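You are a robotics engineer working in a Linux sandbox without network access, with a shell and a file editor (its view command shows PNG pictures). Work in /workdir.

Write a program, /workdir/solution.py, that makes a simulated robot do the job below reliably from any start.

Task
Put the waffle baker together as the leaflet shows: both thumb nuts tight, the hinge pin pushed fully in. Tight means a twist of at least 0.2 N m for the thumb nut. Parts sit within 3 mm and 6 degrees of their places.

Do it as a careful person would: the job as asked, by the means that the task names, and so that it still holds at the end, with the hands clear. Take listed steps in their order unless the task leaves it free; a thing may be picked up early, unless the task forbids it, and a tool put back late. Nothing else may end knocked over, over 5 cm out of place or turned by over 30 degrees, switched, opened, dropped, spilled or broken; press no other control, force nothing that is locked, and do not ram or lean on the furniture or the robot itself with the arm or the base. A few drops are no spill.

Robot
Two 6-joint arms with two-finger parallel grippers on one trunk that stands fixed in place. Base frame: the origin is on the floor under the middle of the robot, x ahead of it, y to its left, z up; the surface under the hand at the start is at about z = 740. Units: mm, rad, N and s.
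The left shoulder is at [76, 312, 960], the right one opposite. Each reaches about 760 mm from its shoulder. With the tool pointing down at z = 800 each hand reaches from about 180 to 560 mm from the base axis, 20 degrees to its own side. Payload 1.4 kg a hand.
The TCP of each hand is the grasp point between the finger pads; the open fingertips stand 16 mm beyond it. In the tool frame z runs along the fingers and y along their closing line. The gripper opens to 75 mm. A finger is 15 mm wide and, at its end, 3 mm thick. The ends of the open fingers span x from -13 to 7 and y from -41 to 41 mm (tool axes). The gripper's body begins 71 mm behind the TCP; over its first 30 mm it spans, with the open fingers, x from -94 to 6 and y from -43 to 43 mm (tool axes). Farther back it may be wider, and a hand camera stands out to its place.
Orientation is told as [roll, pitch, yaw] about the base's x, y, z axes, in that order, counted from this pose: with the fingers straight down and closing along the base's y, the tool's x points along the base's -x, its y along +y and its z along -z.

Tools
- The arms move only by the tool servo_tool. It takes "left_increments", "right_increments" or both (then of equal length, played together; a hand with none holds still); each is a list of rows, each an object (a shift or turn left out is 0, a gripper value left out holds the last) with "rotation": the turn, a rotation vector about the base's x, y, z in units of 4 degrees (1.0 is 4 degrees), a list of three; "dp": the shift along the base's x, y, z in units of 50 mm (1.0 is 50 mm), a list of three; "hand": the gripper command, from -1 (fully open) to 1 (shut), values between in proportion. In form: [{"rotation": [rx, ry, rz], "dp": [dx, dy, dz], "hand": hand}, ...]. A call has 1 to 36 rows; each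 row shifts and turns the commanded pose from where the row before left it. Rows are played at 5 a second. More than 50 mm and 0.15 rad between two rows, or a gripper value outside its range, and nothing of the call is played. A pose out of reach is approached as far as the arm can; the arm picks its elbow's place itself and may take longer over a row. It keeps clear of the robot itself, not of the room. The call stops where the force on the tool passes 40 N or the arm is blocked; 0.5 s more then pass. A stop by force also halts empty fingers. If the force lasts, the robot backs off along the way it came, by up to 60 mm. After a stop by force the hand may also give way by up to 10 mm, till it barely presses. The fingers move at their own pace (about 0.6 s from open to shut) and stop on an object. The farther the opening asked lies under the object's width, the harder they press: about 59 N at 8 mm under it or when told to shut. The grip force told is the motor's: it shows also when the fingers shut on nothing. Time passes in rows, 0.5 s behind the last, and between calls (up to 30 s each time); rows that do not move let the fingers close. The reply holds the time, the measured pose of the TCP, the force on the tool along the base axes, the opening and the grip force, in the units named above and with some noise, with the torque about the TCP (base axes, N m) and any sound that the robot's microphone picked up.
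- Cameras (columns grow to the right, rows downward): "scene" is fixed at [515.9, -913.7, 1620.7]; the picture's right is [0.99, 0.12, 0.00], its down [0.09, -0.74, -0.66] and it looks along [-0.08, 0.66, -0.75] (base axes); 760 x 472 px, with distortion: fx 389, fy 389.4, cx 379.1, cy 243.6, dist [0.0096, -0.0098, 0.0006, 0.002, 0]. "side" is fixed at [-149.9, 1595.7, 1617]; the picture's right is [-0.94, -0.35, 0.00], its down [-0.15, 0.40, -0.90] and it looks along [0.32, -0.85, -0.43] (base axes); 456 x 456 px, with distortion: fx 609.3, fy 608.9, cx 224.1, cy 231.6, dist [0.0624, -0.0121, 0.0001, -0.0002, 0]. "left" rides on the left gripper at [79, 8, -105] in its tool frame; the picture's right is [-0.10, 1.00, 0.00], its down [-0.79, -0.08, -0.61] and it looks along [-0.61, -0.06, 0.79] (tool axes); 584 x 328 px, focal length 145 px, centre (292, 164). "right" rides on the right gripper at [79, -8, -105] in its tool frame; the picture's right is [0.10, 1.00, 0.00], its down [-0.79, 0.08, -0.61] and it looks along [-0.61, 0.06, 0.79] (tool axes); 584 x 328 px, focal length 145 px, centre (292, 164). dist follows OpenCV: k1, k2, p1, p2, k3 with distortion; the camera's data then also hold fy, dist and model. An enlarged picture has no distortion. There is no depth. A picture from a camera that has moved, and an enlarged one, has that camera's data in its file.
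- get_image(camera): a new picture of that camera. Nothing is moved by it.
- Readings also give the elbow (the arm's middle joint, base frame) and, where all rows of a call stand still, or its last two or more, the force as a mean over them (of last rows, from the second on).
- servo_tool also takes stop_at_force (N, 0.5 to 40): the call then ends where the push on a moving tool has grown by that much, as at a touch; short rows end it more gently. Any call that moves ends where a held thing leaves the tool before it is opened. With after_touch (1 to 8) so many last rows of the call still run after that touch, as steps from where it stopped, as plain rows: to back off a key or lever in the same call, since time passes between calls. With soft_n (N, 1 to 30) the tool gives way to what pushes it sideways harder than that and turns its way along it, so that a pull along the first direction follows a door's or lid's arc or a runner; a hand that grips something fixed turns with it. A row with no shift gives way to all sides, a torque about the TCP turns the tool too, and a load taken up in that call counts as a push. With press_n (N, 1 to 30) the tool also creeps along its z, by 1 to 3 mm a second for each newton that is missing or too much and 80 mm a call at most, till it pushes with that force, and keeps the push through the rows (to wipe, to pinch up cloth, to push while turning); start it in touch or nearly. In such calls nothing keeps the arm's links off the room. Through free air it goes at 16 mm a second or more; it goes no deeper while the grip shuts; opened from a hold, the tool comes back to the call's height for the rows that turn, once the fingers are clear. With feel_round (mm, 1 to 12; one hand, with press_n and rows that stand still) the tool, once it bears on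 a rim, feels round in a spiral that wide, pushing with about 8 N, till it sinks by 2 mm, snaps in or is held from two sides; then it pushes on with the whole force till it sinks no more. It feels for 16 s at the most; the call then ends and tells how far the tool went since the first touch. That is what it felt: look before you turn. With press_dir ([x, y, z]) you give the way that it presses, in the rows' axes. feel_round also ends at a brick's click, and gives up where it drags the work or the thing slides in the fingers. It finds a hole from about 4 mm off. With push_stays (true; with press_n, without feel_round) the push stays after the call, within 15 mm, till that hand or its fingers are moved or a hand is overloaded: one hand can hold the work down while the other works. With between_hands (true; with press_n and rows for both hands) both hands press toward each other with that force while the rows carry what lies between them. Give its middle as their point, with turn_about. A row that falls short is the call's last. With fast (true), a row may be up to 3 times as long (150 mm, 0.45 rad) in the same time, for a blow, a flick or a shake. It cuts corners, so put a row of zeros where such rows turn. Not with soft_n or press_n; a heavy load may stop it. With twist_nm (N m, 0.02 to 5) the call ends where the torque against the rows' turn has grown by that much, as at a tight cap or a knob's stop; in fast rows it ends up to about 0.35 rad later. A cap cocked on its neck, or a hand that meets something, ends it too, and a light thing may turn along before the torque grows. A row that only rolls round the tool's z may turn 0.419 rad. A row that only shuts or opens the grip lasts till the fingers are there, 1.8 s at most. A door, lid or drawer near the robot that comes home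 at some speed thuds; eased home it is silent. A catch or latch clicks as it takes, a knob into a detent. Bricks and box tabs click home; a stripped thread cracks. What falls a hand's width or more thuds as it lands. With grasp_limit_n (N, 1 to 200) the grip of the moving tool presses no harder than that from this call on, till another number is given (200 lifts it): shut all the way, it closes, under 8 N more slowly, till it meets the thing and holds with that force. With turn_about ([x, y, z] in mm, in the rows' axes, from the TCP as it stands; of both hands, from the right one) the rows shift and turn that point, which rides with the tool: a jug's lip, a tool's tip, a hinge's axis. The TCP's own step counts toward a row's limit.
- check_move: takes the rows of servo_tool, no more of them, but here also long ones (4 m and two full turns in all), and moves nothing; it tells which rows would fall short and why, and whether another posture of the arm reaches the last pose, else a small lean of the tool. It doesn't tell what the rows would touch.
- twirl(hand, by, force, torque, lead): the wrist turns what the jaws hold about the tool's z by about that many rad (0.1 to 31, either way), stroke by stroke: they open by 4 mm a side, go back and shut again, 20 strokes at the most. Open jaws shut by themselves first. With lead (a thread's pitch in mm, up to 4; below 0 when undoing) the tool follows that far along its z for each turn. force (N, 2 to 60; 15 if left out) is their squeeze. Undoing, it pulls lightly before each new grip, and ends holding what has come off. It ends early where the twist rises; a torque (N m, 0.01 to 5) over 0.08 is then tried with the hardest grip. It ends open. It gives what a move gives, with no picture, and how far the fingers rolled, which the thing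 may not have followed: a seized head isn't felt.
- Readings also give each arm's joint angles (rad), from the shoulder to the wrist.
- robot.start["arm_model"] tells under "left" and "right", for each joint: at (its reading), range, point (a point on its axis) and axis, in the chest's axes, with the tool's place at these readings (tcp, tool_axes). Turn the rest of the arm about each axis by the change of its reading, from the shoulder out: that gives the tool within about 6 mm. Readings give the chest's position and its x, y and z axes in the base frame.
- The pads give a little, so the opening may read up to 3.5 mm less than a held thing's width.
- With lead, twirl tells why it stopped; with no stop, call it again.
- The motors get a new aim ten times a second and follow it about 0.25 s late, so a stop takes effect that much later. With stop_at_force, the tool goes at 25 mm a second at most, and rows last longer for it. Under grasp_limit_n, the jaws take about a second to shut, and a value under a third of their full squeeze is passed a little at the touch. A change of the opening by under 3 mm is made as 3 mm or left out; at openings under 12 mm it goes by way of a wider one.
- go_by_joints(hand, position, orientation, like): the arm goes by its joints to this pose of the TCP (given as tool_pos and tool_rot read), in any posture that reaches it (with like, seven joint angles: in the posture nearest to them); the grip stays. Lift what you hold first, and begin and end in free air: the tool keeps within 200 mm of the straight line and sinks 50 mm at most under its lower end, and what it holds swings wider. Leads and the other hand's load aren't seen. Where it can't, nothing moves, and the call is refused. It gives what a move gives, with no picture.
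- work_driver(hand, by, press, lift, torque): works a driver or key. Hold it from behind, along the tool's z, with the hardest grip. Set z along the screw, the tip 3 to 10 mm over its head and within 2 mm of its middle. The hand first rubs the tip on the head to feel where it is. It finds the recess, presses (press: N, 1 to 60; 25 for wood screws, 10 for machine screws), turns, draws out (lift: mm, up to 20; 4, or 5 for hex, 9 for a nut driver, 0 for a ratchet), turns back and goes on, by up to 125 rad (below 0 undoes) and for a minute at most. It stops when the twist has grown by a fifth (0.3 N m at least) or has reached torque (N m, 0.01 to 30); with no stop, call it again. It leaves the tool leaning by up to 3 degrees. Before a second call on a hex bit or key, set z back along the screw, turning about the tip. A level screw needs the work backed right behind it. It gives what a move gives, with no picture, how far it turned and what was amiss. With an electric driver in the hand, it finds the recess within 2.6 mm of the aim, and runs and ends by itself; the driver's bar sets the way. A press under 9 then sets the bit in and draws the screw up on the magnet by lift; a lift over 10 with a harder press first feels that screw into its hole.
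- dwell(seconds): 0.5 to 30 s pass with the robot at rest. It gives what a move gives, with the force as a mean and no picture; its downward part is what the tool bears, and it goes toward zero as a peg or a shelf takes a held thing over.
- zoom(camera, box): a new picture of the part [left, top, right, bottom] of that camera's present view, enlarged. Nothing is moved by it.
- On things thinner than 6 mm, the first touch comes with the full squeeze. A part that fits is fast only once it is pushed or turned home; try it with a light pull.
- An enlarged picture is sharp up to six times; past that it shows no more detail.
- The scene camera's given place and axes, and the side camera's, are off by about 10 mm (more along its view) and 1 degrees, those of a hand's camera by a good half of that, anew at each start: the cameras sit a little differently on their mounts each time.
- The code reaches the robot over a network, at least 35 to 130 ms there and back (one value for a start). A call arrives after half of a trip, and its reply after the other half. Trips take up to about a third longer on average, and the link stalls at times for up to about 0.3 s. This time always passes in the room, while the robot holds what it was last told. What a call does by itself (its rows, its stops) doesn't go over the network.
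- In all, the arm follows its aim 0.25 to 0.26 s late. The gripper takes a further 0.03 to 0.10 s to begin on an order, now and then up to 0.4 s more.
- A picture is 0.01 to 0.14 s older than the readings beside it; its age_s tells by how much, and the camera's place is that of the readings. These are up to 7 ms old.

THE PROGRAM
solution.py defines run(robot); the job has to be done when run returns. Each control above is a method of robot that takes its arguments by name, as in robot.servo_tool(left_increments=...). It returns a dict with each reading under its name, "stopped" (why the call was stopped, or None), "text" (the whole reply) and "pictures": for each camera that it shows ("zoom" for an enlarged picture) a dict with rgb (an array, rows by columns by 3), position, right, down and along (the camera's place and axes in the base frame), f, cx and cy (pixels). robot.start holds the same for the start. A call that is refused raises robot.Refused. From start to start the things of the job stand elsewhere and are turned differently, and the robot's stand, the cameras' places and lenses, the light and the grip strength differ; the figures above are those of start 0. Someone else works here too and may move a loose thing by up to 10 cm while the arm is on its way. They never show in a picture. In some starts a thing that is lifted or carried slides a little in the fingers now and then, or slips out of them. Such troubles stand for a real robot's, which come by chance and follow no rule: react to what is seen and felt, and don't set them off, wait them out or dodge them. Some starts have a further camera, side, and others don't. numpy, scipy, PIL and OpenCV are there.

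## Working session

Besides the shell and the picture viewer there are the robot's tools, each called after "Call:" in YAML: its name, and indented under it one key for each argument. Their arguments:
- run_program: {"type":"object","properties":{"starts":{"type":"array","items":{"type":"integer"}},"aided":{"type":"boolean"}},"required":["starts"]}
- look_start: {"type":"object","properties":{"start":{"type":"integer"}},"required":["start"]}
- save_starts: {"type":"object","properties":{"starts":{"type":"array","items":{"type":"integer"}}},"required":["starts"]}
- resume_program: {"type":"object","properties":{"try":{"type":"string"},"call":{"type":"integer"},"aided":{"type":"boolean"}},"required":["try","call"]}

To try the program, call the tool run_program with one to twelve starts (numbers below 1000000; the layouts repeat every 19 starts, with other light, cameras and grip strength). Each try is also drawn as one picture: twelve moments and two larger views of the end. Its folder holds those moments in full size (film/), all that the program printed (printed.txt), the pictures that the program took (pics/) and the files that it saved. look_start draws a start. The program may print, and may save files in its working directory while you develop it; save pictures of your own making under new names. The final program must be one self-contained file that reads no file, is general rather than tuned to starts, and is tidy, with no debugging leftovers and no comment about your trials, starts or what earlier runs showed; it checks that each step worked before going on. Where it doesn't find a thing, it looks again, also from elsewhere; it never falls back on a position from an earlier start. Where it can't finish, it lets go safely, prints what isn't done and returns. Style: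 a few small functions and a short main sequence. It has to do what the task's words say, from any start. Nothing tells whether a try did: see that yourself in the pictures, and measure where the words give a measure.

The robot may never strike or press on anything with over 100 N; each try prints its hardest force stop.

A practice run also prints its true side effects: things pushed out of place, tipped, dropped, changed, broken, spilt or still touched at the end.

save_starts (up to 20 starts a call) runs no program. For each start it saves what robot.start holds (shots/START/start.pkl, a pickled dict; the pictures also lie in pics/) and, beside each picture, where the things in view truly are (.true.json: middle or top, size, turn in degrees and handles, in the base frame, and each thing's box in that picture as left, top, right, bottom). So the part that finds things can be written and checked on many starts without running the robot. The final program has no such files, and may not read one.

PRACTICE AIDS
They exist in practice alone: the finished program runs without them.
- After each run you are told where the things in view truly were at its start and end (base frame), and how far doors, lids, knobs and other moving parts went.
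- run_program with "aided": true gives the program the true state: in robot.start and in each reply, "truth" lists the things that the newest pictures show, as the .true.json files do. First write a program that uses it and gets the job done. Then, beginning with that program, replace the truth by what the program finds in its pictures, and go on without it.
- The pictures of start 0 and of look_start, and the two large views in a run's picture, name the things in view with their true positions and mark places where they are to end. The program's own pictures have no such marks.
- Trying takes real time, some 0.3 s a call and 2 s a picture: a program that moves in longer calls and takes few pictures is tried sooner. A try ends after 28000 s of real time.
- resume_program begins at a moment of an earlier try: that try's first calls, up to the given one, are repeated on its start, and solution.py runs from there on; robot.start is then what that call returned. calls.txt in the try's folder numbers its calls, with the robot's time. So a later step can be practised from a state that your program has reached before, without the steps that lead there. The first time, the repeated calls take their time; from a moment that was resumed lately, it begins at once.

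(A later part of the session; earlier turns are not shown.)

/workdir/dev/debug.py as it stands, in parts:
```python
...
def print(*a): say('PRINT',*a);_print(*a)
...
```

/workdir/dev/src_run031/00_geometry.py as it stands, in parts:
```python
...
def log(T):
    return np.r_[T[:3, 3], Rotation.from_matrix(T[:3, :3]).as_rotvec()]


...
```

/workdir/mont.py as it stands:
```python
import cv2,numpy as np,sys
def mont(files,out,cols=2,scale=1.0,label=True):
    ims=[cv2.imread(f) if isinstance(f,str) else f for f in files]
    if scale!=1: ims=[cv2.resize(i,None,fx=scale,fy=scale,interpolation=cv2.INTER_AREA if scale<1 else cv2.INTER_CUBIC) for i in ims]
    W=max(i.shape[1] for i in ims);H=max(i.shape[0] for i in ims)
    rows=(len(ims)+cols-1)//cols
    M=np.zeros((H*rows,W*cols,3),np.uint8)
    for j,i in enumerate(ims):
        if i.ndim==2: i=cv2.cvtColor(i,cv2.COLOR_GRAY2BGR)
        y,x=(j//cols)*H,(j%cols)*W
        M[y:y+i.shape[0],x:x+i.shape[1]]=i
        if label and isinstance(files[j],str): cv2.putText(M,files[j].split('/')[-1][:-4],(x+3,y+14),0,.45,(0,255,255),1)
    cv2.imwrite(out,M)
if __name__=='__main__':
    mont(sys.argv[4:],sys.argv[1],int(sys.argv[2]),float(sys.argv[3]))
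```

```bash
cd /workdir && grep -E ' (INS|ROUTE|HELD|SITS|PRINT|SHORT|STOP|PUSHED|HOME)' runs/031_start33/log.txt | awk '{n=substr($1,2)+0} n>=368&&n<=600' | cut -c1-100 | awk 'NR<22 || NR>40'; echo; grep -E 'lid\*' runs/031_start33/log.txt | awk '{n=substr($1,2)+0} n>=395&&n<=430' | grep ' r ' | cut -c1-140
```

```text
c368 ROUTE lid right [1.3 0 59.6 0 -50 0]
c380 HELD 19.70 [-3.3 0 3 0 -0.3 1.8]
c387 INS 0 d 36.83 miss 2.85 pressed -9.64 [-0.8 1.2 -2.2]
c390 INS 1 d 23.07 miss 1.45 pressed -12.38 [-3 -1.9 -4.5]
c393 INS 2 d 21.91 miss 0.20 pressed -12.76 [-4.5 -3.2 -5.8]
c396 INS 3 d 20.18 miss 1.24 pressed -12.27 [3.3 2.3 -4.4]
c399 INS 4 d 20.24 miss 0.74 pressed -13.86 [-5.3 -4.2 -7.5]
c402 INS 5 d 19.84 miss 1.81 pressed -12.26 [-8.1 -6 -5.6]
c405 INS 6 d 21.03 miss 1.41 pressed -12.63 [-7.3 -5.3 -6.9]
c408 INS 7 d 20.29 miss 0.93 pressed -14.38 [-4.9 -3.3 -6.4]
c411 INS 8 d 20.84 miss 0.27 pressed -12.31 [-4.7 -3.3 -5.8]
c414 INS 9 d 19.91 miss 2.04 pressed -10.42 [8.8 4.8 -4.1]
c417 INS 10 d 20.65 miss 0.66 pressed -11.60 [-5.9 -4.4 -6.5]
c420 INS 11 d 19.86 miss 2.45 pressed -9.88 [8.4 6.1 -4.3]
c423 INS 12 d 20.43 miss 1.06 pressed -11.48 [-1.8 -2.3 -6.4]
c426 INS 13 d 20.41 miss 1.20 pressed -9.46 [-6.9 -5.9 -5.3]
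c429 INS 14 d 20.19 miss 1.57 pressed -7.68 [1.3 0 -3.7]
c432 INS 15 d 19.54 miss 3.42 pressed -6.24 [5.2 3.5 -2.2]
c435 INS 16 d 18.32 miss 5.94 pressed -1.81 [3 1.1 -1.5]
c438 INS 17 d 20.38 miss 1.11 pressed -4.77 [-5.4 -2.3 -5.7]
c441 INS 18 d 20.24 miss 1.01 pressed -2.86 [-1.8 -1.4 -3.2]
c501 INS 38 d 13.49 miss 41.67 pressed -7.37 [3.6 2.1 -6]
c504 INS 39 d 19.03 miss 39.65 pressed -4.13 [-3.9 -2.4 -6.8]
c506 PRINT Mishap: the lid has not gone in.
c522 ROUTE lid left [1.1 0 60.3 0 -45 0]
c536 HELD 19.70 [-1.8 -0.1 0.6 0.1 0.4 0.1]
c543 INS 0 d 39.44 miss 2.56 pressed -13.28 [6.9 -5.2 -3.9]
c546 INS 1 d 24.43 miss 0.99 pressed -14.98 [5.5 -3.3 -5.4]
c549 INS 2 d 21.29 miss 2.39 pressed -15.61 [5.6 -3.5 -5.4]
c552 INS 3 d 23.56 miss 2.50 pressed -14.54 [-0.6 1.6 -5.9]
c555 INS 4 d 21.76 miss 0.44 pressed -15.30 [10.1 -6.1 -5.3]
c558 INS 5 d 22.89 miss 1.79 pressed -13.53 [-9.1 6.1 -6.6]
c561 INS 6 d 19.40 miss 0.70 pressed -15.08 [3.3 -2.1 -7.6]
c564 INS 7 d 15.67 miss 0.09 pressed -12.53 [3.2 -3 -4.1]
c567 INS 8 d 7.41 miss 1.05 pressed -13.54 [6.2 -5 -5.1]
c570 INS 9 d 2.11 miss 0.51 pressed -12.36 [0.8 -0.9 -2.6]
c573 INS 10 d 0.89 miss 1.35 pressed -10.36 [-1 0.6 -2.6]
c576 INS 11 d 0.18 miss 1.49 pressed -8.26 [2.7 -1.6 0.3]
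c580 SITS lid 0.37 1.89
c580 ROUTE pin left [23.4 0 12.5 0 -10 0]
c592 HELD 6.50 [1.7 -0.2 -0.1 -0.2 -0.6 0.3]
c599 ROUTE pin right [-8.5 0 9.8 0 -45 0]

c395 o164 r lid* q0.41 n98 inn [-0.3 -0.1 0.3 -0.1 -0.1 0] at [1 0.3 83.3 0 -0.1 -0.1] err [4.8 9.2 0] tilt 1
c398 o166 r lid* q0.40 n98 inn [-0.3 -0.1 0.3 0 0 0] at [0.5 0 83.4 0 -0.1 -0.1] err [4.3 9.8 0.1] tilt 1
c401 o168 r lid* q0.39 n99 inn [-0.3 -0.1 0.3 -0.1 0 0.1] at [1.6 0.3 82.8 0.1 -0.4 -0.3] err [4.2 9.2 -0.5] tilt 1
c404 o170 r lid* q0.39 n98 inn [-0.3 0 0.3 0 0 0.1] at [-1.5 -0.3 84.5 -0.2 0.3 0.1] err [4.6 9.5 0] tilt 1
c407 o172 r lid* q0.38 n100 inn [-0.2 0 0.3 0 0 0.1] at [-1.1 -0.1 83.5 0 -0.1 0.2] err [4.8 9.6 0.1] tilt 1
c410 o174 r lid* q0.40 n100 inn [-0.4 -0.1 0.3 -0.1 0 0] at [0.1 -0.2 84.2 0 -0.1 0.1] err [5 9.6 -0.2] tilt 0
c413 o176 r lid* q0.39 n99 inn [-0.3 -0.1 0.4 0 -0.1 0] at [1.7 0.7 82.9 0.2 -0.4 0.1] err [4.4 9.7 -0.4] tilt 1
c416 o178 r lid* q0.38 n99 inn [-0.3 0 0.3 0 -0.1 0] at [-0.7 -0.5 84 -0.1 0.2 0] err [4.5 9.4 -0.4] tilt 0
c419 o180 r lid* q0.39 n99 inn [-0.3 0 0.4 0 -0.1 0] at [2.3 0.1 82.8 0.1 -0.6 -0.1] err [4.9 9.1 0.6] tilt 1
c422 o182 r lid* q0.39 n99 inn [-0.3 -0.1 0.3 -0.1 0 0.1] at [0.4 -0.8 83.7 -0.1 -0.2 -0.1] err [4.3 9.1 0.3] tilt 1
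c425 o184 r lid* q0.39 n99 inn [-0.4 -0.1 0.4 -0.1 0 0] at [0.4 -0.9 83.6 -0.2 0 -0.1] err [4.5 10 0.2] tilt 1
c428 o186 r lid* q0.38 n99 inn [-0.3 0 0.3 -0.1 0 0] at [1.3 -0.4 83.4 0 -0.3 -0.1] err [4.1 9.5 0] tilt 1
```

```bash
cd /workdir && grep -E ' (INS|SHORT|STOP)|r lid\*' runs/031_start33/log.txt | awk '{n=substr($1,2)+0} n>=431&&n<=506' | cut -c1-130 | sed 's/inn \[[^]]*\] //'; python3 mont.py v/a.jpg 2 1.5 runs/031_start33/o188.jpg runs/031_start33/o189.jpg runs/031_start33/o190.jpg runs/031_start33/o191.jpg
```

```text
c431 o188 r lid* q0.41 n99 at [3.2 0.6 82.3 0.3 -0.8 -0.3] err [4.6 9.5 0.1] tilt 1
c432 INS 15 d 19.54 miss 3.42 pressed -6.24 [5.2 3.5 -2.2]
c434 o190 r lid* q0.40 n98 at [5.5 1.6 80.6 0.7 -1.9 -0.3] err [4.2 9.6 -0.3] tilt 2
c435 INS 16 d 18.32 miss 5.94 pressed -1.81 [3 1.1 -1.5]
c437 o192 r lid* q0.40 n100 at [-1.2 0 83.8 0 0 0.2] err [4.7 9.7 0.4] tilt 1
c438 INS 17 d 20.38 miss 1.11 pressed -4.77 [-5.4 -2.3 -5.7]
c440 o194 r lid* q0.39 n99 at [-0.3 0.5 83.5 0.1 -0.1 0.3] err [4.5 9.3 0.2] tilt 1
c441 INS 18 d 20.24 miss 1.01 pressed -2.86 [-1.8 -1.4 -3.2]
c443 o196 r lid* q0.39 n99 at [1.4 1.2 82.8 0.2 -0.5 0] err [4.9 9 0.6] tilt 1
c444 INS 19 d 19.76 miss 1.96 pressed -1.52 [-2.6 -2.1 -1.2]
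c446 o198 r lid* q0.35 n101 at [5.2 2.4 79.1 0.7 -2.5 -0.1] err [4.5 9.3 0.3] tilt 3
c447 INS 20 d 17.33 miss 5.97 pressed 1.53 [-7.1 -3.8 -1.5]
c449 o200 r lid* q0.36 n99 at [-0.1 0.7 82.8 0.1 -0.5 0.2] err [4.5 9.5 0.6] tilt 1
c450 INS 21 d 19.71 miss 1.00 pressed -1.11 [8 5.9 -1.4]
c452 o202 r lid* q0.35 n100 at [1.9 1.4 81.1 0.1 -1.2 0.1] err [5.1 9.3 0] tilt 2
c453 INS 22 d 18.75 miss 2.52 pressed 2.84 [-5.6 -3.2 -0.8]
c455 o204 r lid* WIDE q0.35 n96 at [7.8 2.1 75.7 0.1 -5.4 3.3] err [4.3 10.2 0.6] tilt 6
c456 INS 23 d 16.08 miss 9.94 pressed 3.80 [-10.1 -6.8 -2.5]
c458 o206 r lid* q0.43 n94 at [-1.7 1.3 81.2 0.5 -2.6 1.4] err [3.6 9.3 1.5] tilt 2
c459 INS 24 d 19.37 miss 4.30 pressed 2.10 [-8.7 -5 -3.5]
c461 o208 r lid* WIDE q0.42 n100 at [-1.7 2.4 77.1 1.2 -4.4 0.7] err [3.5 9.4 -0.1] tilt 4
c462 INS 25 d 16.80 miss 4.18 pressed 6.43 [-7.4 -3.1 -1.3]
c464 o210 r lid* WIDE q0.46 n108 at [-13 -3 67.1 0.9 -4.5 1.2] err [3.7 8.5 0.9] tilt 4
c465 INS 26 d 6.26 miss 14.99 pressed 5.06 [-6.9 -3 -1.5]
c467 o212 r lid* q0.35 n108 at [-38 -19.9 68.9 -0.3 0.7 -0.6] err [3.8 7.8 0.4] tilt 1
c468 INS 27 d 5.70 miss 42.85 pressed -2.72 [-6.8 -4.4 -5.1]
c470 o214 r lid* q0.35 n106 at [-44.2 -24.9 74.4 -1.1 1.7 -0.1] err [3.6 7.5 -0.3] tilt 2
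c471 INS 28 d 10.77 miss 50.46 pressed -5.83 [-2.2 -1.4 -5.6]
c473 o216 r lid* q0.37 n105 at [-38.2 -21.3 79.6 -0.3 0.6 0] err [3.5 8.3 0.1] tilt 1
c474 INS 29 d 16.01 miss 43.14 pressed -4.62 [-3.9 -3.2 -5.7]
c476 o218 r lid* q0.37 n105 at [-37.9 -21.5 74.6 -0.4 0.9 0] err [3.9 8.2 0] tilt 1
c477 INS 30 d 10.77 miss 42.87 pressed -7.76 [5 3.5 -5.4]
c479 o220 r lid* q0.38 n105 at [-36.7 -20.6 78.1 0 0.2 -0.2] err [4.6 8.9 -0.2] tilt 1
c480 INS 31 d 15.19 miss 42.31 pressed -8.14 [9.3 6 -5.4]
c482 o222 r lid* q0.38 n105 at [-35.8 -19.2 81.2 0.2 -0.1 0] err [3.2 8.3 -0.1] tilt 1
c483 INS 32 d 18.20 miss 40.30 pressed -5.79 [-2.5 -3.4 -5]
c485 o224 r lid* q0.38 n105 at [-36.7 -18.1 78.7 0 0.1 0] err [4.2 7.3 -0.7] tilt 1
c486 INS 33 d 15.58 miss 40.67 pressed -5.47 [1.3 0.3 -4.6]
c488 o226 r lid* q0.37 n107 at [-36.8 -18.2 78.7 0 0.1 0] err [4.1 7.2 -0.6] tilt 1
c489 INS 34 d 15.59 miss 40.69 pressed -5.21 [1.5 0.7 -4.1]
c491 o228 r lid* q0.37 n107 at [-37 -18.7 77.5 -0.2 0.2 0.3] err [4 7.8 0.1] tilt 1
c492 INS 35 d 14.35 miss 41.01 pressed -5.85 [-1.1 -1 -5.9]
c494 o230 r lid* q0.38 n105 at [-36.8 -18.3 79.2 0.1 0.1 0.2] err [4.2 7 -0.2] tilt 1
c495 INS 36 d 16.04 miss 40.60 pressed -4.76 [1.6 1.8 -5.2]
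c497 o232 r lid* q0.38 n106 at [-36.7 -18 77.5 0 0.1 0.2] err [4.1 7.3 0.2] tilt 1
c498 INS 37 d 14.30 miss 40.48 pressed -5.87 [2.5 1 -5.2]
c500 o234 r lid* q0.37 n107 at [-37.6 -18.6 76.7 0 0.3 0.2] err [4.4 7.6 -0.7] tilt 1
c501 INS 38 d 13.49 miss 41.67 pressed -7.37 [3.6 2.1 -6]
c503 o236 r lid* q0.37 n106 at [-35.7 -17.7 82.1 0.2 -0.2 0.2] err [3.9 7.6 -0.2] tilt 1
c504 INS 39 d 19.03 miss 39.65 pressed -4.13 [-3.9 -2.4 -6.8]
```

View /workdir/v/a.jpg

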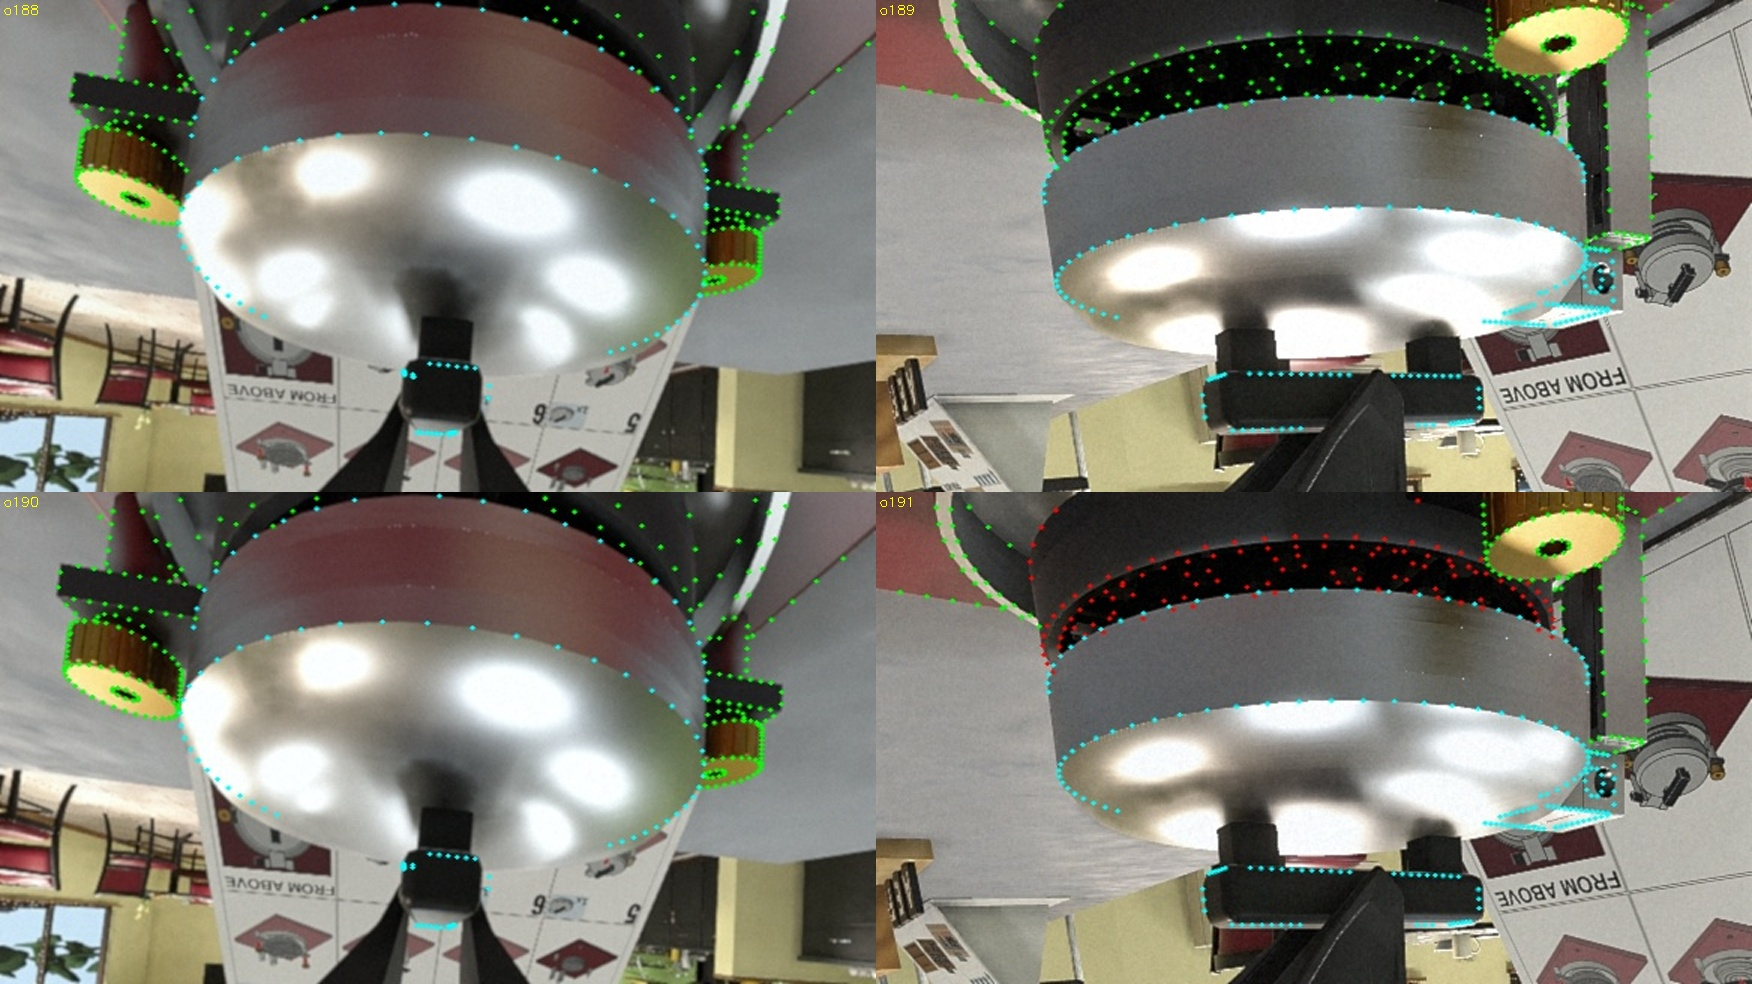

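```bash
cd /workdir && cat > dev/ins.py <<'E'
import sys,glob,re,numpy as np
eps=[]
for pat in sys.argv[1:]:
  for f in sorted(glob.glob(f'runs/{pat}_start*/log.txt')):
    cur=None;part=None
    for l in open(f):
        w=l.split()
        if len(w)<2: continue
        if w[1]=='ROUTE': part=w[2];side=w[3]
        if w[1]=='INS':
            if w[2]=='0': cur=dict(f=f.split('/')[1],c=w[0],part=part,rows=[],out='');eps.append(cur)
            cur['rows'].append((float(w[4]),float(w[6]),float(w[8])))
        if cur and not cur['out'] and w[1] in('PRINT','SITS'): cur['out']=' '.join(w[1:])[:40]
for p in('ring','grid','nut','lid','pin'):
    E=[e for e in eps if e['part']==p];print(p,len(E),'steps',sorted(len(e['rows']) for e in E))
    print('   p0',np.percentile([e['rows'][0][2] for e in E],[0,50,100]).round(1),'maxrel before last',np.array(sorted(max(r[2] for r in e['rows'][:-1] or e['rows'])-e['rows'][0][2] for e in E)).round(0).astype(int).tolist())
    print('   rel at last',np.array(sorted(e['rows'][-1][2]-e['rows'][0][2] for e in E)).round(0).astype(int).tolist())
    for e in E:
        if len(e['rows'])>17: print('     ',e['f'],e['c'],len(e['rows']),e['out'])
E
python3 dev/ins.py 030 031
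```

```text
ring 22 steps [8, 9, 9, 9, 9, 9, 10, 10, 10, 10, 10, 11, 11, 11, 11, 11, 11, 11, 11, 12, 12, 12]
   p0 [-3.7 -0.5  1.9] maxrel before last [0, 0, 0, 0, 0, 0, 0, 0, 0, 0, 1, 1, 1, 1, 2, 2, 3, 3, 3, 3, 4, 4]
   rel at last [-1, 0, 0, 0, 1, 1, 1, 1, 1, 1, 1, 1, 2, 2, 3, 3, 3, 3, 3, 4, 4, 4]
grid 22 steps [8, 8, 8, 9, 10, 10, 10, 10, 10, 10, 10, 10, 11, 11, 11, 12, 12, 12, 12, 13, 13, 16]
   p0 [-10.7  -5.6  -2.2] maxrel before last [0, 0, 0, 0, 0, 0, 0, 1, 1, 1, 1, 1, 1, 1, 2, 2, 2, 3, 4, 4, 4, 5]
   rel at last [-1, -1, -1, 0, 1, 1, 1, 1, 1, 1, 1, 1, 2, 2, 2, 2, 2, 4, 4, 4, 4, 5]
nut 43 steps [6, 6, 7, 7, 7, 8, 8, 8, 8, 8, 8, 8, 9, 9, 9, 9, 9, 10, 10, 10, 10, 10, 10, 11, 11, 11, 11, 11, 11, 11, 12, 12, 12, 12, 12, 13, 14, 14, 15, 15, 17, 17, 18]
   p0 [-2.2 -0.1  1.6] maxrel before last [0, 0, 0, 0, 0, 0, 0, 0, 0, 0, 0, 0, 0, 0, 0, 0, 0, 0, 0, 0, 0, 1, 1, 1, 1, 1, 1, 1, 1, 1, 1, 1, 1, 1, 1, 1, 1, 2, 2, 2, 2, 3, 4]
   rel at last [-4, -3, -3, -3, -3, -2, -2, -2, -2, -2, -2, -1, -1, -1, -1, -1, -1, -1, -1, -1, -1, -1, -1, -1, -1, 0, 0, 0, 0, 0, 0, 0, 0, 0, 0, 0, 0, 1, 1, 1, 1, 1, 3]
      031_start50 c196 18 SITS nut -0.16 0.60
lid 21 steps [8, 9, 10, 10, 10, 10, 10, 11, 11, 11, 11, 11, 12, 12, 13, 13, 15, 15, 15, 21, 40]
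   p0 [-13.3  -9.5  -4.3] maxrel before last [0, 0, 0, 0, 0, 1, 1, 2, 2, 2, 2, 3, 3, 3, 3, 4, 5, 6, 8, 12, 16]
   rel at last [0, 0, 0, 0, 1, 2, 2, 2, 3, 4, 4, 4, 4, 5, 5, 6, 6, 7, 8, 10, 14]
      031_start30 c426 21 SITS lid 0.98 2.95
      031_start33 c387 40 PRINT Mishap: the lid has not gone in.
pin 24 steps [1, 9, 9, 9, 9, 10, 10, 10, 11, 11, 11, 11, 11, 12, 12, 12, 12, 12, 20, 27, 28, 40, 40, 40]
   p0 [-4.2  0.3  3.3] maxrel before last [0, 0, 0, 0, 0, 0, 0, 1, 1, 1, 1, 1, 1, 2, 2, 2, 3, 4, 5, 5, 7, 8, 19, 21]
   rel at last [-1, -1, -1, 0, 0, 0, 0, 1, 1, 1, 2, 2, 2, 3, 3, 3, 3, 4, 4, 4, 4, 5, 7, 14]
      030_start29 c712 28 SITS pin 0.15 1.19
      030_start30 c636 27 SITS pin 2.16 0.72
      030_start47 c442 40 PRINT Mishap: the pin has not gone in.
      031_start33 c618 40 PRINT Mishap: the pin has not gone in.
      031_start33 c775 40 PRINT Mishap: the pin has not gone in.
      031_start33 c928 20 SITS pin 0.64 1.29
```

```bash
cd /workdir && f(){ echo "== $1"; grep -E ' (INS|SHORT|STOP|PRINT|HELD|ROUTE)' runs/$1/log.txt | awk -v a=$2 -v b=$3 '{n=substr($1,2)+0} n>=a&&n<=b' | awk '$2=="INS"{printf "%.0f/%.1f/%.0f ", $5,$7,$9; next}{print substr($0,1,90)}'; echo; }; f 031_start30 405 492; f 030_start29 690 800; f 030_start30 615 720; f 030_start47 420 565; f 031_start33 598 1000
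```

```text
== 031_start30
c406 STOP stopped in row 5 (right hand): the torque grew by the amount asked; the commande
c408 ROUTE lid right [0.8 0 60.8 0 -40 0]
c419 HELD 19.80 [-0.8 -0.1 0.1 0.2 0.7 -0.4]
34/6.6/-8 30/2.7/-9 26/1.1/-10 23/1.1/-9 22/0.6/-9 21/1.1/-7 21/3.3/-5 21/3.7/-6 22/2.7/-7 21/2.3/-7 21/2.4/-8 21/1.0/-8 21/0.9/-6 22/0.7/-4 13/3.5/-8 6/3.6/-8 1/1.7/-7 1/1.1/-4 1/1.4/-2 1/2.0/-0 1/2.5/2 c490 ROUTE pin left [25.5 0 13.5 0 10 180]

== 030_start29
c694 ROUTE pin right [-6.8 0 10.8 0 -15 0]
c705 HELD 15.60 [0.1 -0.1 -0.8 0 -0.2 -0.4]
76/8.5/3 66/1.4/2 54/9.9/1 62/6.3/1 64/1.7/1 54/12.8/1 65/9.0/2 65/2.5/1 54/11.1/0 65/9.4/1 66/5.0/1 65/1.7/1 56/12.6/1 57/7.6/1 58/3.5/1 53/8.8/-0 63/8.2/1 63/13.4/1 64/10.2/1 65/4.2/1 63/0.3/0 58/1.0/0 53/1.1/1 41/1.0/2 28/1.2/2 15/1.2/2 3/0.5/3 -0/0.7/4 
== 030_start30
c616 ROUTE pin right [-7.7 0 10.6 0 -35 0]
c629 HELD 15.10 [0 -0.3 1.6 -0.2 0.8 0.9]
74/7.8/-0 68/3.3/1 63/2.0/1 61/0.9/1 59/0.8/1 57/1.2/2 55/1.3/2 52/8.4/2 53/6.0/2 57/3.0/1 61/11.6/1 64/5.4/2 64/3.0/2 62/1.0/1 59/0.7/2 57/3.2/2 57/0.7/1 55/1.3/2 52/10.6/2 57/5.5/3 58/2.0/1 55/2.0/1 54/1.2/1 40/1.1/2 26/0.7/2 13/0.7/2 1/0.5/4 
== 030_start47
c422 ROUTE pin right [-6.8 0 10.8 0 -15 0]
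c435 HELD 15.50 [1.1 0 2.4 0 0 0]
70/3.8/1 63/1.3/0 59/1.6/1 60/1.1/2 58/1.6/2 58/0.7/3 55/2.6/2 40/1.0/1 27/0.9/1 11/0.7/0 2/11.1/4 57/4.1/4 58/3.0/4 58/3.3/4 57/1.8/4 55/0.7/4 53/1.3/4 42/1.7/6 26/1.2/5 10/0.5/3 2/0.5/6 c503 SHORT ['right hand out of reach, approached as far as the arm can: row 1 (row 1: the 
2/0.5/-0 c506 SHORT ['right hand out of reach, approached as far as the arm can: row 1 (row 1: the 
2/0.5/-0 c509 SHORT ['right hand out of reach, approached as far as the arm can: row 1 (row 1: the 
2/0.5/-0 c512 SHORT ['right hand out of reach, approached as far as the arm can: row 1 (row 1: the 
2/0.5/-0 c515 SHORT ['right hand out of reach, approached as far as the arm can: row 1 (row 1: the 
2/0.6/-0 c518 SHORT ['right hand out of reach, approached as far as the arm can: row 1 (row 1: the 
2/0.6/-0 c521 SHORT ['right hand out of reach, approached as far as the arm can: row 1 (row 1: the 
2/0.6/-0 c524 SHORT ['right hand out of reach, approached as far as the arm can: row 1 (row 1: the 
2/0.6/-0 c527 SHORT ['right hand out of reach, approached as far as the arm can: row 1 (row 1: the 
2/0.6/-0 c530 SHORT ['right hand out of reach, approached as far as the arm can: row 1 (row 1: the 
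2/0.6/-0 c533 SHORT ['right hand out of reach, approached as far as the arm can: row 1 (row 1: the 
2/0.6/-0 c536 SHORT ['right hand out of reach, approached as far as the arm can: row 1 (row 1: the 
2/0.6/-0 c539 SHORT ['right hand out of reach, approached as far as the arm can: row 1 (row 1: the 
2/0.6/-0 c542 SHORT ['right hand out of reach, approached as far as the arm can: row 1 (row 1: the 
2/0.6/-0 c545 SHORT ['right hand out of reach, approached as far as the arm can: row 1 (row 1: the 
2/0.6/-0 c548 SHORT ['right hand out of reach, approached as far as the arm can: row 1 (row 1: the 
2/0.6/-0 c551 SHORT ['right hand out of reach, approached as far as the arm can: row 1 (row 1: the 
2/0.6/-0 c554 SHORT ['right hand out of reach, approached as far as the arm can: row 1 (row 1: the 
2/0.6/-0 c557 SHORT ['right hand out of reach, approached as far as the arm can: row 1 (row 1: the 
2/0.6/-0 c562 PRINT Mishap: the pin has not gone in.

== 031_start33
c599 ROUTE pin right [-8.5 0 9.8 0 -45 0]
c611 HELD 15.40 [0.3 0 1.2 0.1 0.8 0.6]
71/6.0/-2 67/0.3/-2 58/1.7/-3 58/1.5/-3 58/1.2/-2 55/1.9/-2 55/1.2/-3 54/1.4/-2 41/10.7/-2 59/5.1/-2 58/2.9/-1 56/2.2/-2 57/1.2/-1 55/1.0/-1 56/2.0/1 56/2.3/-0 56/0.5/-1 56/2.0/1 56/1.3/0 56/1.4/2 56/1.5/5 55/3.3/6 55/9.4/16 56/7.8/16 55/3.6/15 37/17.9/-2 54/11.4/-5 59/5.0/-5 61/1.2/-3 59/2.5/-3 58/3.6/-3 58/4.5/-3 58/1.4/-2 54/0.3/-3 54/8.3/8 54/1.6/4 52/7.5/14 54/1.8/9 49/6.3/19 33/17.3/-3 c737 PRINT Mishap: the pin has not gone in.
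c756 ROUTE pin right [-8.5 0 9.8 0 -45 0]
c768 HELD 15.40 [0.2 0 -0.4 0.1 0.7 0.7]
71/3.9/-4 66/3.0/-4 64/2.5/-3 61/0.9/-3 57/1.2/-4 55/1.1/-4 53/1.8/-3 41/9.4/-2 59/5.5/-2 58/2.8/-2 57/4.4/-3 57/0.6/-3 56/2.2/-1 57/2.5/-2 56/1.4/-2 56/2.1/-0 56/1.0/-1 55/1.3/1 56/0.9/3 55/2.1/5 56/2.6/7 56/3.1/6 57/0.9/5 56/0.6/7 55/0.5/9 55/0.8/10 56/1.0/13 56/3.2/15 56/3.6/14 56/2.9/13 39/15.6/-2 54/9.4/-5 57/2.7/-5 56/0.6/-3 55/1.4/-3 54/2.6/-2 53/8.6/9 54/2.0/5 52/6.4/15 53/2.7/10 c895 PRINT Mishap: the pin has not gone in.
c910 ROUTE pin right [-8.5 0 9.8 0 -45 0]
c921 HELD 15.40 [1 0 0.4 0.3 0.5 0.4]
72/3.5/-2 66/1.3/-2 58/0.8/-3 50/8.8/-2 56/2.4/-3 57/1.1/-3 54/2.2/-3 48/4.3/3 37/8.2/6 52/7.0/-1 56/5.5/-3 58/1.0/-3 58/1.1/-2 56/0.9/-2 54/2.4/-1 40/0.4/-1 27/0.7/-0 15/1.3/-2 3/0.8/-0 0/2.0/2 c999 PRINT The waffle baker is together.
```

```bash
cd /workdir && grep -E ' (INS|SHORT|STOP)|pin\*| base ' runs/031_start33/log.txt | awk '{n=substr($1,2)+0} n>=635&&n<=642 || n>=665&&n<=684' | cut -c1-140 ; grep -n "pin_shape" -A14 src/20_shapes.py | head -40; grep -n "^HINGE\|^PIN_TIP\|^STUDS" src/*.py
```

```text
c635 o298 r base q0.28 n65 inn [0.9 -0.9 -0.4 -0.1 -0.1 0] at [597.5 42.1 739.9 0.1 -0.1 7.7] err [3.5 11.9 0.4] tilt 0
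c635 o298 r pin* q0.49 n30 inn [-1 0 0.2 0 -0.1 -0.2] at [97.3 -93.9 79.6 -45 -0.2 90.1] err [5.5 12.8 0.6] tilt 46
c636 o299 l base q0.34 n52 inn [0.5 -0.3 -0.4 0 0 0.1] at [597.5 42.1 739.9 0 -0.1 7.7] err [3.5 11.9 0.4] tilt 0
c636 o299 l pin* q0.32 n117 inn [0.7 -0.3 -1.5 0 -0.2 0.3] at [97.3 -93 79.4 -45 -0.1 90.3] err [5.4 13.7 0.4] tilt 46
c636 INS 6 d 55.06 miss 1.25 pressed -2.71 [-2 -1.2 -0.4]
c638 o300 r base q0.29 n66 inn [-0.6 2.2 -0.4 0 0 0.3] at [597.5 42.1 739.9 0.1 -0.1 7.7] err [3.6 11.9 0.4] tilt 0
c638 o300 r pin* q0.48 n30 inn [-1.4 0 0.3 0 0 -0.1] at [97.7 -91.7 79.3 -45.1 -0.2 90.1] err [4.7 15 0.4] tilt 46
c639 o301 l base q0.36 n54 inn [0.3 -0.3 -0.2 0 0 0] at [597.5 42.1 739.9 0.1 -0.1 7.7] err [3.5 11.9 0.4] tilt 0
c639 o301 l pin* q0.36 n118 inn [0.4 0.3 3.2 0 0 0.2] at [97.7 -92.1 79.5 -45.1 -0.1 90.2] err [4.7 14.6 0.5] tilt 46
c639 INS 7 d 54.23 miss 1.39 pressed -2.42 [-3.1 -0.9 0.1]
c641 o302 r base q0.28 n65 inn [-0.4 1.3 0 -0.1 0.1 0.1] at [597.5 42.1 739.9 0.1 -0.1 7.7] err [3.6 11.9 0.4] tilt 0
c641 o302 r pin* WIDE q0.65 n24 inn [0.4 0.3 -1.7 0 8.9 1.2] at [97.8 -79.1 78.1 -45.6 7.2 84.1] err [8 13.6 -4.4] tilt 46
c642 o303 l base q0.32 n51 inn [0.2 -0.2 -0.1 0 0 0] at [597.5 42.1 739.9 0.1 -0.1 7.7] err [3.6 11.9 0.4] tilt 0
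c642 o303 l pin* q0.28 n95 inn [0.9 0.5 5 0.1 -0.9 -2.6] at [98 -78.8 78.4 -45.6 5.2 83] err [8.7 14 -3.1] tilt 46
c642 INS 8 d 41.30 miss 10.71 pressed -2.40 [0.9 -0.1 0]
c665 o318 r base q0.33 n48 inn [0.1 -0.4 0.6 0.2 0 0.1] at [597.6 42 739.9 0 -0.1 7.7] err [3.7 11.8 0.3] tilt 0
c665 o318 r pin* q0.60 n22 inn [0.3 0.2 -0.1 0 0.2 0.3] at [96.7 -94.2 78.2 -44.9 0.1 89.6] err [9.4 14.5 -2.8] tilt 46
c666 o319 l base q0.34 n53 inn [0.1 -0.1 -0.1 0 0 0] at [597.6 42 739.9 0 -0.1 7.8] err [3.6 11.8 0.3] tilt 0
c666 o319 l pin* q0.29 n118 inn [1.7 0.8 4.2 0 0.1 -0.1] at [96.7 -93.8 78.2 -44.9 0.1 89.5] err [9.4 14.8 -2.8] tilt 46
c666 INS 16 d 55.93 miss 0.48 pressed -1.13 [-1.8 -0.4 -0.2]
c668 o320 r base q0.26 n56 inn [-0.6 1.5 -0.3 0 0 -0.1] at [597.6 42 739.9 0 -0.1 7.7] err [3.7 11.8 0.3] tilt 0
c668 o320 r pin* q0.58 n21 inn [0 0.1 0 0 0.1 0.4] at [97.9 -94 79.8 -45 -0.2 89.8] err [9.4 14.8 -2.1] tilt 46
c669 o321 l base q0.34 n52 inn [0.1 -0.1 -0.1 0 0 0] at [597.6 42 739.9 0 -0.1 7.8] err [3.6 11.8 0.3] tilt 0
c669 o321 l pin* q0.29 n118 inn [1 0.4 3.1 0 0 0.1] at [97.9 -93.9 79.9 -45 -0.2 89.8] err [9.5 14.8 -2] tilt 46
c669 INS 17 d 56.01 miss 2.04 pressed 1.18 [-11.6 -3.6 0.4]
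c671 o322 r base q0.30 n44 inn [0.1 -1.1 0.9 0 0.1 0] at [597.6 42 739.9 0 -0.1 7.7] err [3.6 11.8 0.3] tilt 0
c671 o322 r pin* q0.59 n22 inn [0.3 0.1 -0.1 0 0.1 0.4] at [97.3 -93.9 76.8 -44.8 0.1 89.9] err [8.8 14.8 -2.2] tilt 46
c672 o323 l base q0.33 n54 inn [0.2 -0.1 -0.1 0 0 0] at [597.6 42 739.9 0 -0.1 7.8] err [3.7 11.8 0.3] tilt 0
c672 o323 l pin* q0.28 n118 inn [1.1 0.1 3.2 0 -0.1 -0.2] at [97.4 -93.8 77 -44.8 -0.1 89.8] err [8.9 14.9 -1.9] tilt 46
c672 INS 18 d 55.93 miss 1.28 pressed 0.41 [7.3 -0.5 -1.5]
c674 o324 r base q0.35 n51 inn [0 -0.1 0.7 0.2 0 0] at [597.6 42 739.9 0 -0.1 7.7] err [3.7 11.8 0.3] tilt 0
c674 o324 r pin* q0.57 n21 inn [0.3 0.2 -0.1 0 0.2 0.4] at [97.5 -93.2 77.1 -45 0.3 89.9] err [8.9 15.6 -3] tilt 46
c675 o325 l base q0.35 n54 inn [0.2 -0.1 -0.1 0 0 0] at [597.6 42 739.9 0 -0.1 7.8] err [3.7 11.8 0.3] tilt 0
c675 o325 l pin* q0.31 n118 inn [0.6 0.2 3.6 0 0.2 -0.1] at [97.6 -93.6 77.4 -45 0.2 89.7] err [9.2 15.2 -2.7] tilt 46
c675 INS 19 d 55.68 miss 1.37 pressed 2.15 [-3.2 -4 -0.8]
c677 o326 r base q0.35 n52 inn [-0.1 -0.5 0.6 0.2 0 0.1] at [597.6 42 739.9 0 -0.1 7.8] err [3.7 11.8 0.3] tilt 0
c677 o326 r pin* WIDE q0.60 n23 inn [0.3 0.5 0 -0.1 -0.3 2.2] at [97.9 -94 77.3 -44.7 1.7 91.3] err [7.8 14.7 -2.5] tilt 45
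c678 o327 l base q0.33 n54 inn [0.3 -0.1 -0.2 0 0 0] at [597.6 42 739.9 0 -0.1 7.8] err [3.6 11.8 0.3] tilt 0
c678 o327 l pin* q0.29 n118 inn [1.9 0.6 4.7 0.1 -0.1 -2.1] at [98.1 -93.5 77.4 -44.6 0.3 90] err [8.5 15.2 -1.7] tilt 45
c678 INS 20 d 55.63 miss 1.50 pressed 4.63 [-11.5 -5.7 0.8]
c680 o328 r base q0.35 n53 inn [-0.2 0.5 1.6 0.4 -0.1 0.1] at [597.6 42 739.9 0 -0.1 7.8] err [3.6 11.8 0.3] tilt 0
c680 o328 r pin* q0.58 n22 inn [-0.1 0 -0.1 0 0.4 0.4] at [98.6 -92.5 76 -45.2 0.3 89.6] err [8.1 16.3 -3.1] tilt 46
c681 o329 l base q0.35 n52 inn [0.1 0 -0.1 0 0 0] at [597.6 42 739.9 0 -0.1 7.8] err [3.6 11.8 0.3] tilt 0
c681 o329 l pin* q0.27 n118 inn [-0.1 0.1 3.3 0 0.1 -0.2] at [98.6 -92.5 76 -45.2 0.3 89.6] err [8.1 16.3 -3.1] tilt 46
c681 INS 21 d 54.64 miss 3.28 pressed 5.84 [10.2 -4.2 -2.2]
c683 o330 r base q0.31 n61 inn [-1 2.8 0.3 0.2 0 0.3] at [597.6 42 739.9 0 -0.1 7.8] err [3.6 11.8 0.3] tilt 0
c683 o330 r pin* q0.64 n22 inn [0.3 0.1 -0.2 0 0.2 0.3] at [100.8 -91 73.5 -45 1.9 87.5] err [9.1 17.3 -3.4] tilt 45
c684 o331 l base q0.35 n51 inn [0.1 0 -0.1 0 0 0] at [597.6 42 739.9 0 -0.1 7.8] err [3.6 11.8 0.3] tilt 0
c684 o331 l pin* q0.28 n118 inn [-0.8 0.4 6.3 0 0.2 -0.3] at [100.9 -93.2 74.1 -45 1.7 87.2] err [9.6 15.2 -2.7] tilt 45
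c684 INS 22 d 55.32 miss 9.40 pressed 16.37 [2.2 -7.8 -0.3]
159:def pin_shape():
160-    """The origin is in the middle of the head, and x runs toward the tip."""
161-    shape = Shape(DARK, hoop(5, 0, 6), hoop(21, 0))
162-    shape.rod((-10.5, 0, 0), 21.1, 8.75, (12, 28, 28), axis=0)
163-    shape.rod((10.6, 0, 0), 51.4, 3.85, (20, 0, 14), axis=0)
164-    shape.circle(PIN_TIP, 1.7, 6, axis=0)
165-    return shape
166-
167-
168-def board_shape():
169-    """The white board that the small parts lie on or near."""
170-    shape = Shape(-DARK, hoop(35, 8), hoop(100, 0))
171-    shape.box((-75, -50, 0), (75, 50, 8), (24, 16, 0), 1)
172-    return shape
173-
src/20_shapes.py:86:STUDS = np.array([[0, 100.0, 74], [0, -100, 74]])
src/20_shapes.py:87:HINGE = np.array([97.2, -26.9, 78.3])
src/20_shapes.py:88:PIN_TIP = np.array([67.0, 0, 0])
```

```bash
cd /workdir && python3 mont.py v/a.jpg 2 1.5 runs/031_start33/o300.jpg runs/031_start33/o301.jpg runs/031_start33/o318.jpg runs/031_start33/o319.jpg; cat src/30_vision.py
```

```text
# ---------------------------------------------------------------- fitting a shape to a picture

RANDOM = np.random.default_rng(0)


def sample(image, pixels):
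    return cv2.remap(image, pixels.astype(np.float32), None, cv2.INTER_LINEAR, borderMode=cv2.BORDER_REPLICATE)


class View:
    """A picture from a hand camera, prepared for finding edges. Poses here are in the camera's frame."""

    def __init__(self, picture, hands):
        self.rgb, self.focal = picture['rgb'], picture['f']
        self.centre = np.array([picture['cx'], picture['cy']]) - 0.5
        self.light = cv2.GaussianBlur(np.log(self.rgb + np.float32(20)), (0, 0), 0.8)
        self.depths = self.hand_depths(hands)
        du, dv = (cv2.Sobel(self.light, -1, *order, scale=1 / 8) for order in ((1, 0), (0, 1)))
        strength = (du * du + dv * dv).mean(2)
        self.grain = max(np.sqrt(np.median(strength)), 0.004)
        nearby = cv2.dilate(strength, np.ones((5, 5), np.uint8))
        weight = (self.depths > 0) * (0.62 / (nearby + (4 * self.grain) ** 2) + 0.52 / (nearby + 0.01))
        self.directions = {0: np.dstack([(du * du - dv * dv).mean(2), (2 * du * dv).mean(2)]) * weight[..., None]}

    def pixels(self, points):
        return points[..., :2] * (self.focal / np.maximum(points[..., 2:], 1)) + self.centre

    def hand_depths(self, hands):
        """How far the camera sees at each pixel before it meets a hand; zero at the border and for its own hand."""
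        depths = np.zeros(self.rgb.shape[:2], np.float32)
        depths[3:-3, 3:-3] = 2000
        for tool, width, own in hands:
            body = list(itertools.product((8, -40 if own else -94), (-66, 66), (-54, -125)))
            for corners in (apply(tool, corners) for corners in fingers(width) + [body]):
                if own or corners[:, 2].min() > 20:
                    hull, depth = cv2.convexHull(self.pixels(corners).astype(np.int32)), 0 if own else corners[3, 2]
                    covered = cv2.fillConvexPoly(np.zeros(depths.shape, np.uint8), hull, 1)
                    cv2.polylines(covered, [hull], True, 1, int(self.focal / 70) + 2)
                    np.minimum(depths, depth, out=depths, where=covered > 0)
        return depths

    def in_sight(self, points):
        return (20 < points[:, 2]) & (points[:, 2] < sample(self.depths, self.pixels(points)[None])[0])

    def shows(self, shape, place):
        """The share of the shape that lies in the picture and beside the hands."""
        return self.in_sight(apply(place, shape.edges[:, :3])).mean()

    def edges(self, shape, place, others=()):
        """The shape's edge points that can be seen, and their normals in the picture."""
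        eye = inv(place)[:3, 3]
        points, along = shape.outline(eye)
        seen = apply(place, points)
        pixels = self.pixels(seen)
        shown = self.in_sight(seen)
        for solid, where in [(shape, place), *others]:
            if shown.any():
                shown[shown] = ~solid.hides(apply(inv(where), seen[shown]), inv(where)[:3, 3])
        tangents = unit(self.pixels(apply(place, points + 0.1 * along)) - pixels)
        return points[shown], tangents[shown] @ [[0, 1], [-1, 0]]

    def bias(self, shape, place, others):
        """The covariance of a fitted pose that comes from edges lying a little off where the shape has them."""
        points = np.r_[self.edges(shape, place, others)[0], np.eye(3)]
        middle, size = points.mean(0), norm(points.std(0))
        ways = np.r_[0.25 * np.eye(6)[:3], [np.r_[0.3 / size * (middle - inv(place)[:3, 3]), 0, 0, 0]],
                     0.2 / size * np.c_[np.cross(middle, np.eye(3)), np.eye(3)]]
        return ways.T @ ways

    def agreement(self, place, points, normals, twists, blur):
        """For each small change of the pose, how well the picture's edges run like the shape's: up to about 1."""
        if blur not in self.directions:
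            self.directions[blur] = cv2.GaussianBlur(self.directions[0], (0, 0), blur) * np.hypot(1, blur)
        motions = np.concatenate([np.broadcast_to(np.eye(3)[:, None], (3, len(points), 3)),
                                  np.cross(np.eye(3)[:, None], points)]) @ place[:3, :3].T
        seen = (twists.astype(np.float32) @ motions.reshape(6, -1).astype(np.float32)).reshape(len(twists), -1, 3)
        found = sample(self.directions[blur], self.pixels(seen + apply(place, points).astype(np.float32)))
        doubled = np.c_[normals[:, 0] ** 2 - normals[:, 1] ** 2, 2 * normals.prod(1)]
        return np.minimum(np.einsum('npk,pk->np', found, doubled), 1).mean(1)

    def contrast(self, shape, place, shifts):
        """For each shift of the shape, how clearly its tint stands out: up to 0.5."""
        if shape.tint is None:
            return np.full(len(shifts), 0.5)
        tinted, plain = (sample(self.light, self.pixels(apply(place, points + shifts[:, None]))) @ shape.tint
                         for points in (shape.tinted, shape.plain))
        return np.clip(tinted.mean(1) - np.sort(plain)[:, -3], 0, 0.5)

    def leverage(self, place, points, normals):
        """How many pixels each edge point moves along its normal for a change of the pose."""
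        seen = apply(place, points)
        push = np.c_[normals, -(normals * seen[:, :2]).sum(1) / seen[:, 2]] * self.focal / seen[:, 2:] @ place[:3, :3]
        return np.c_[push, np.cross(points, push)]

    def offsets(self, pixels, normals, reach):
        """How far along each normal the picture's edge lies, and whether there is one."""
        steps = np.arange(-reach - 1, reach + 1.1, 0.5)
        track = pixels[:, None] + steps[:, None] * normals[:, None]
        profile = sum(sample(self.light, track + side * normals[:, None, ::-1] * [1, -1]) for side in (-1.5, 0, 1.5)) / 3
        slope = np.sqrt(((profile[:, 2:] - profile[:, :-2]) ** 2).mean(2))
        before, here, after = slope[:, :-2], slope[:, 1:-1], slope[:, 2:]
        peaks = (here > before) & (here >= after) & (here > 2 * self.grain)
        merit = peaks * np.sqrt(here) * np.exp(-1.4 * (steps[2:-2] / reach) ** 2)
        best = np.arange(len(pixels)), merit.argmax(1)
        between = 0.25 * (before - after)[best] / np.minimum((before - 2 * here + after)[best], -1e-9)
        return steps[2:-2][best[1]] + between, merit[best] > 0


def rough_fits(view, shape, guess, spread, others):
    """Searches the likely poses, coarse to fine, and gives the few best as changes of the guess."""
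    points, normals = view.edges(shape, guess, others)
    if len(points) < 12:
        return []
    points, normals = (a[::len(points) // 150 + 1] for a in (points, normals))
    leverage, sure = view.leverage(guess, points, normals), inv(spread)
    stiffness = leverage.T @ leverage / len(points)
    coarsest = min(0.6 * np.sqrt(np.trace(stiffness @ spread)), 0.12 * norm(view.pixels(apply(guess, points)).std(0)))
    best, scatter = np.zeros((1, 6)), 1.5 * spread
    for blur in [blur for blur in (8, 5, 3, 2) if blur < coarsest] + [1.5, 1]:
        near, anywhere = (RANDOM.normal(size=(1500, 6)) @ np.linalg.cholesky(cov).T for cov in (scatter, spread))
        twists = np.r_[best, RANDOM.choice(best, 1500) + near, anywhere * RANDOM.uniform(0, 1.2, (1500, 1))]
        merit = view.agreement(guess, points, normals, twists, blur) - 0.004 * (twists @ sure * twists).sum(1)
        best, scatter = twists[np.argsort(-merit)[:60]], inv(sure + stiffness / (0.6 * blur) ** 2)
    kept = []
    for twist in best:
        if all((twist - other) @ stiffness @ (twist - other) > 4 for other in kept):
            kept.append(twist)
    return kept[:3] + [np.zeros(6)]


def fine_fit(view, shape, guess, spread, others, twist):
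    """Draws the edge points onto the nearest edges. Gives the quality of the fit, the pose and its covariance."""
    place, sure, expected = guess @ exp(twist), inv(spread), len(view.edges(shape, guess, others)[0])
    for reach in (4, 3, 2.5, 2, 2):
        points, normals = view.edges(shape, place, others)
        if len(points) < 12:
            return 0.0, guess, spread
        offset, found = view.offsets(view.pixels(apply(place, points)), normals, reach)
        leverage, twist, step = view.leverage(place, points, normals), log(inv(guess) @ place), np.zeros(6)
        noise = np.hypot(0.4, 0.2 * view.focal / place[2, 3]) * np.sqrt(max(len(points) / 25, 1))
        for width in (reach, 0.6 * reach, 0.5 * reach, 0.5 * reach):
            weighted = leverage.T * found / (1 + ((offset - leverage @ step) / width) ** 2) ** 2 / noise ** 2
            left = inv(sure + weighted @ leverage)
            step = left @ (weighted @ offset - sure @ twist)
        place = place @ exp(step)
    quality = view.agreement(place, points, normals, np.zeros((1, 6)), 0)[0]
    return quality * len(points) / (max(len(points), expected) + 6) - 0.003 * twist @ sure @ twist, place, left


def fit(view, shape, guess, spread, others=()):
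    fits = [fine_fit(view, shape, guess, spread, others, twist)
            for twist in rough_fits(view, shape, guess, spread, others)]
    return max(fits, key=lambda found: found[0], default=(0.0, guess, spread))
```

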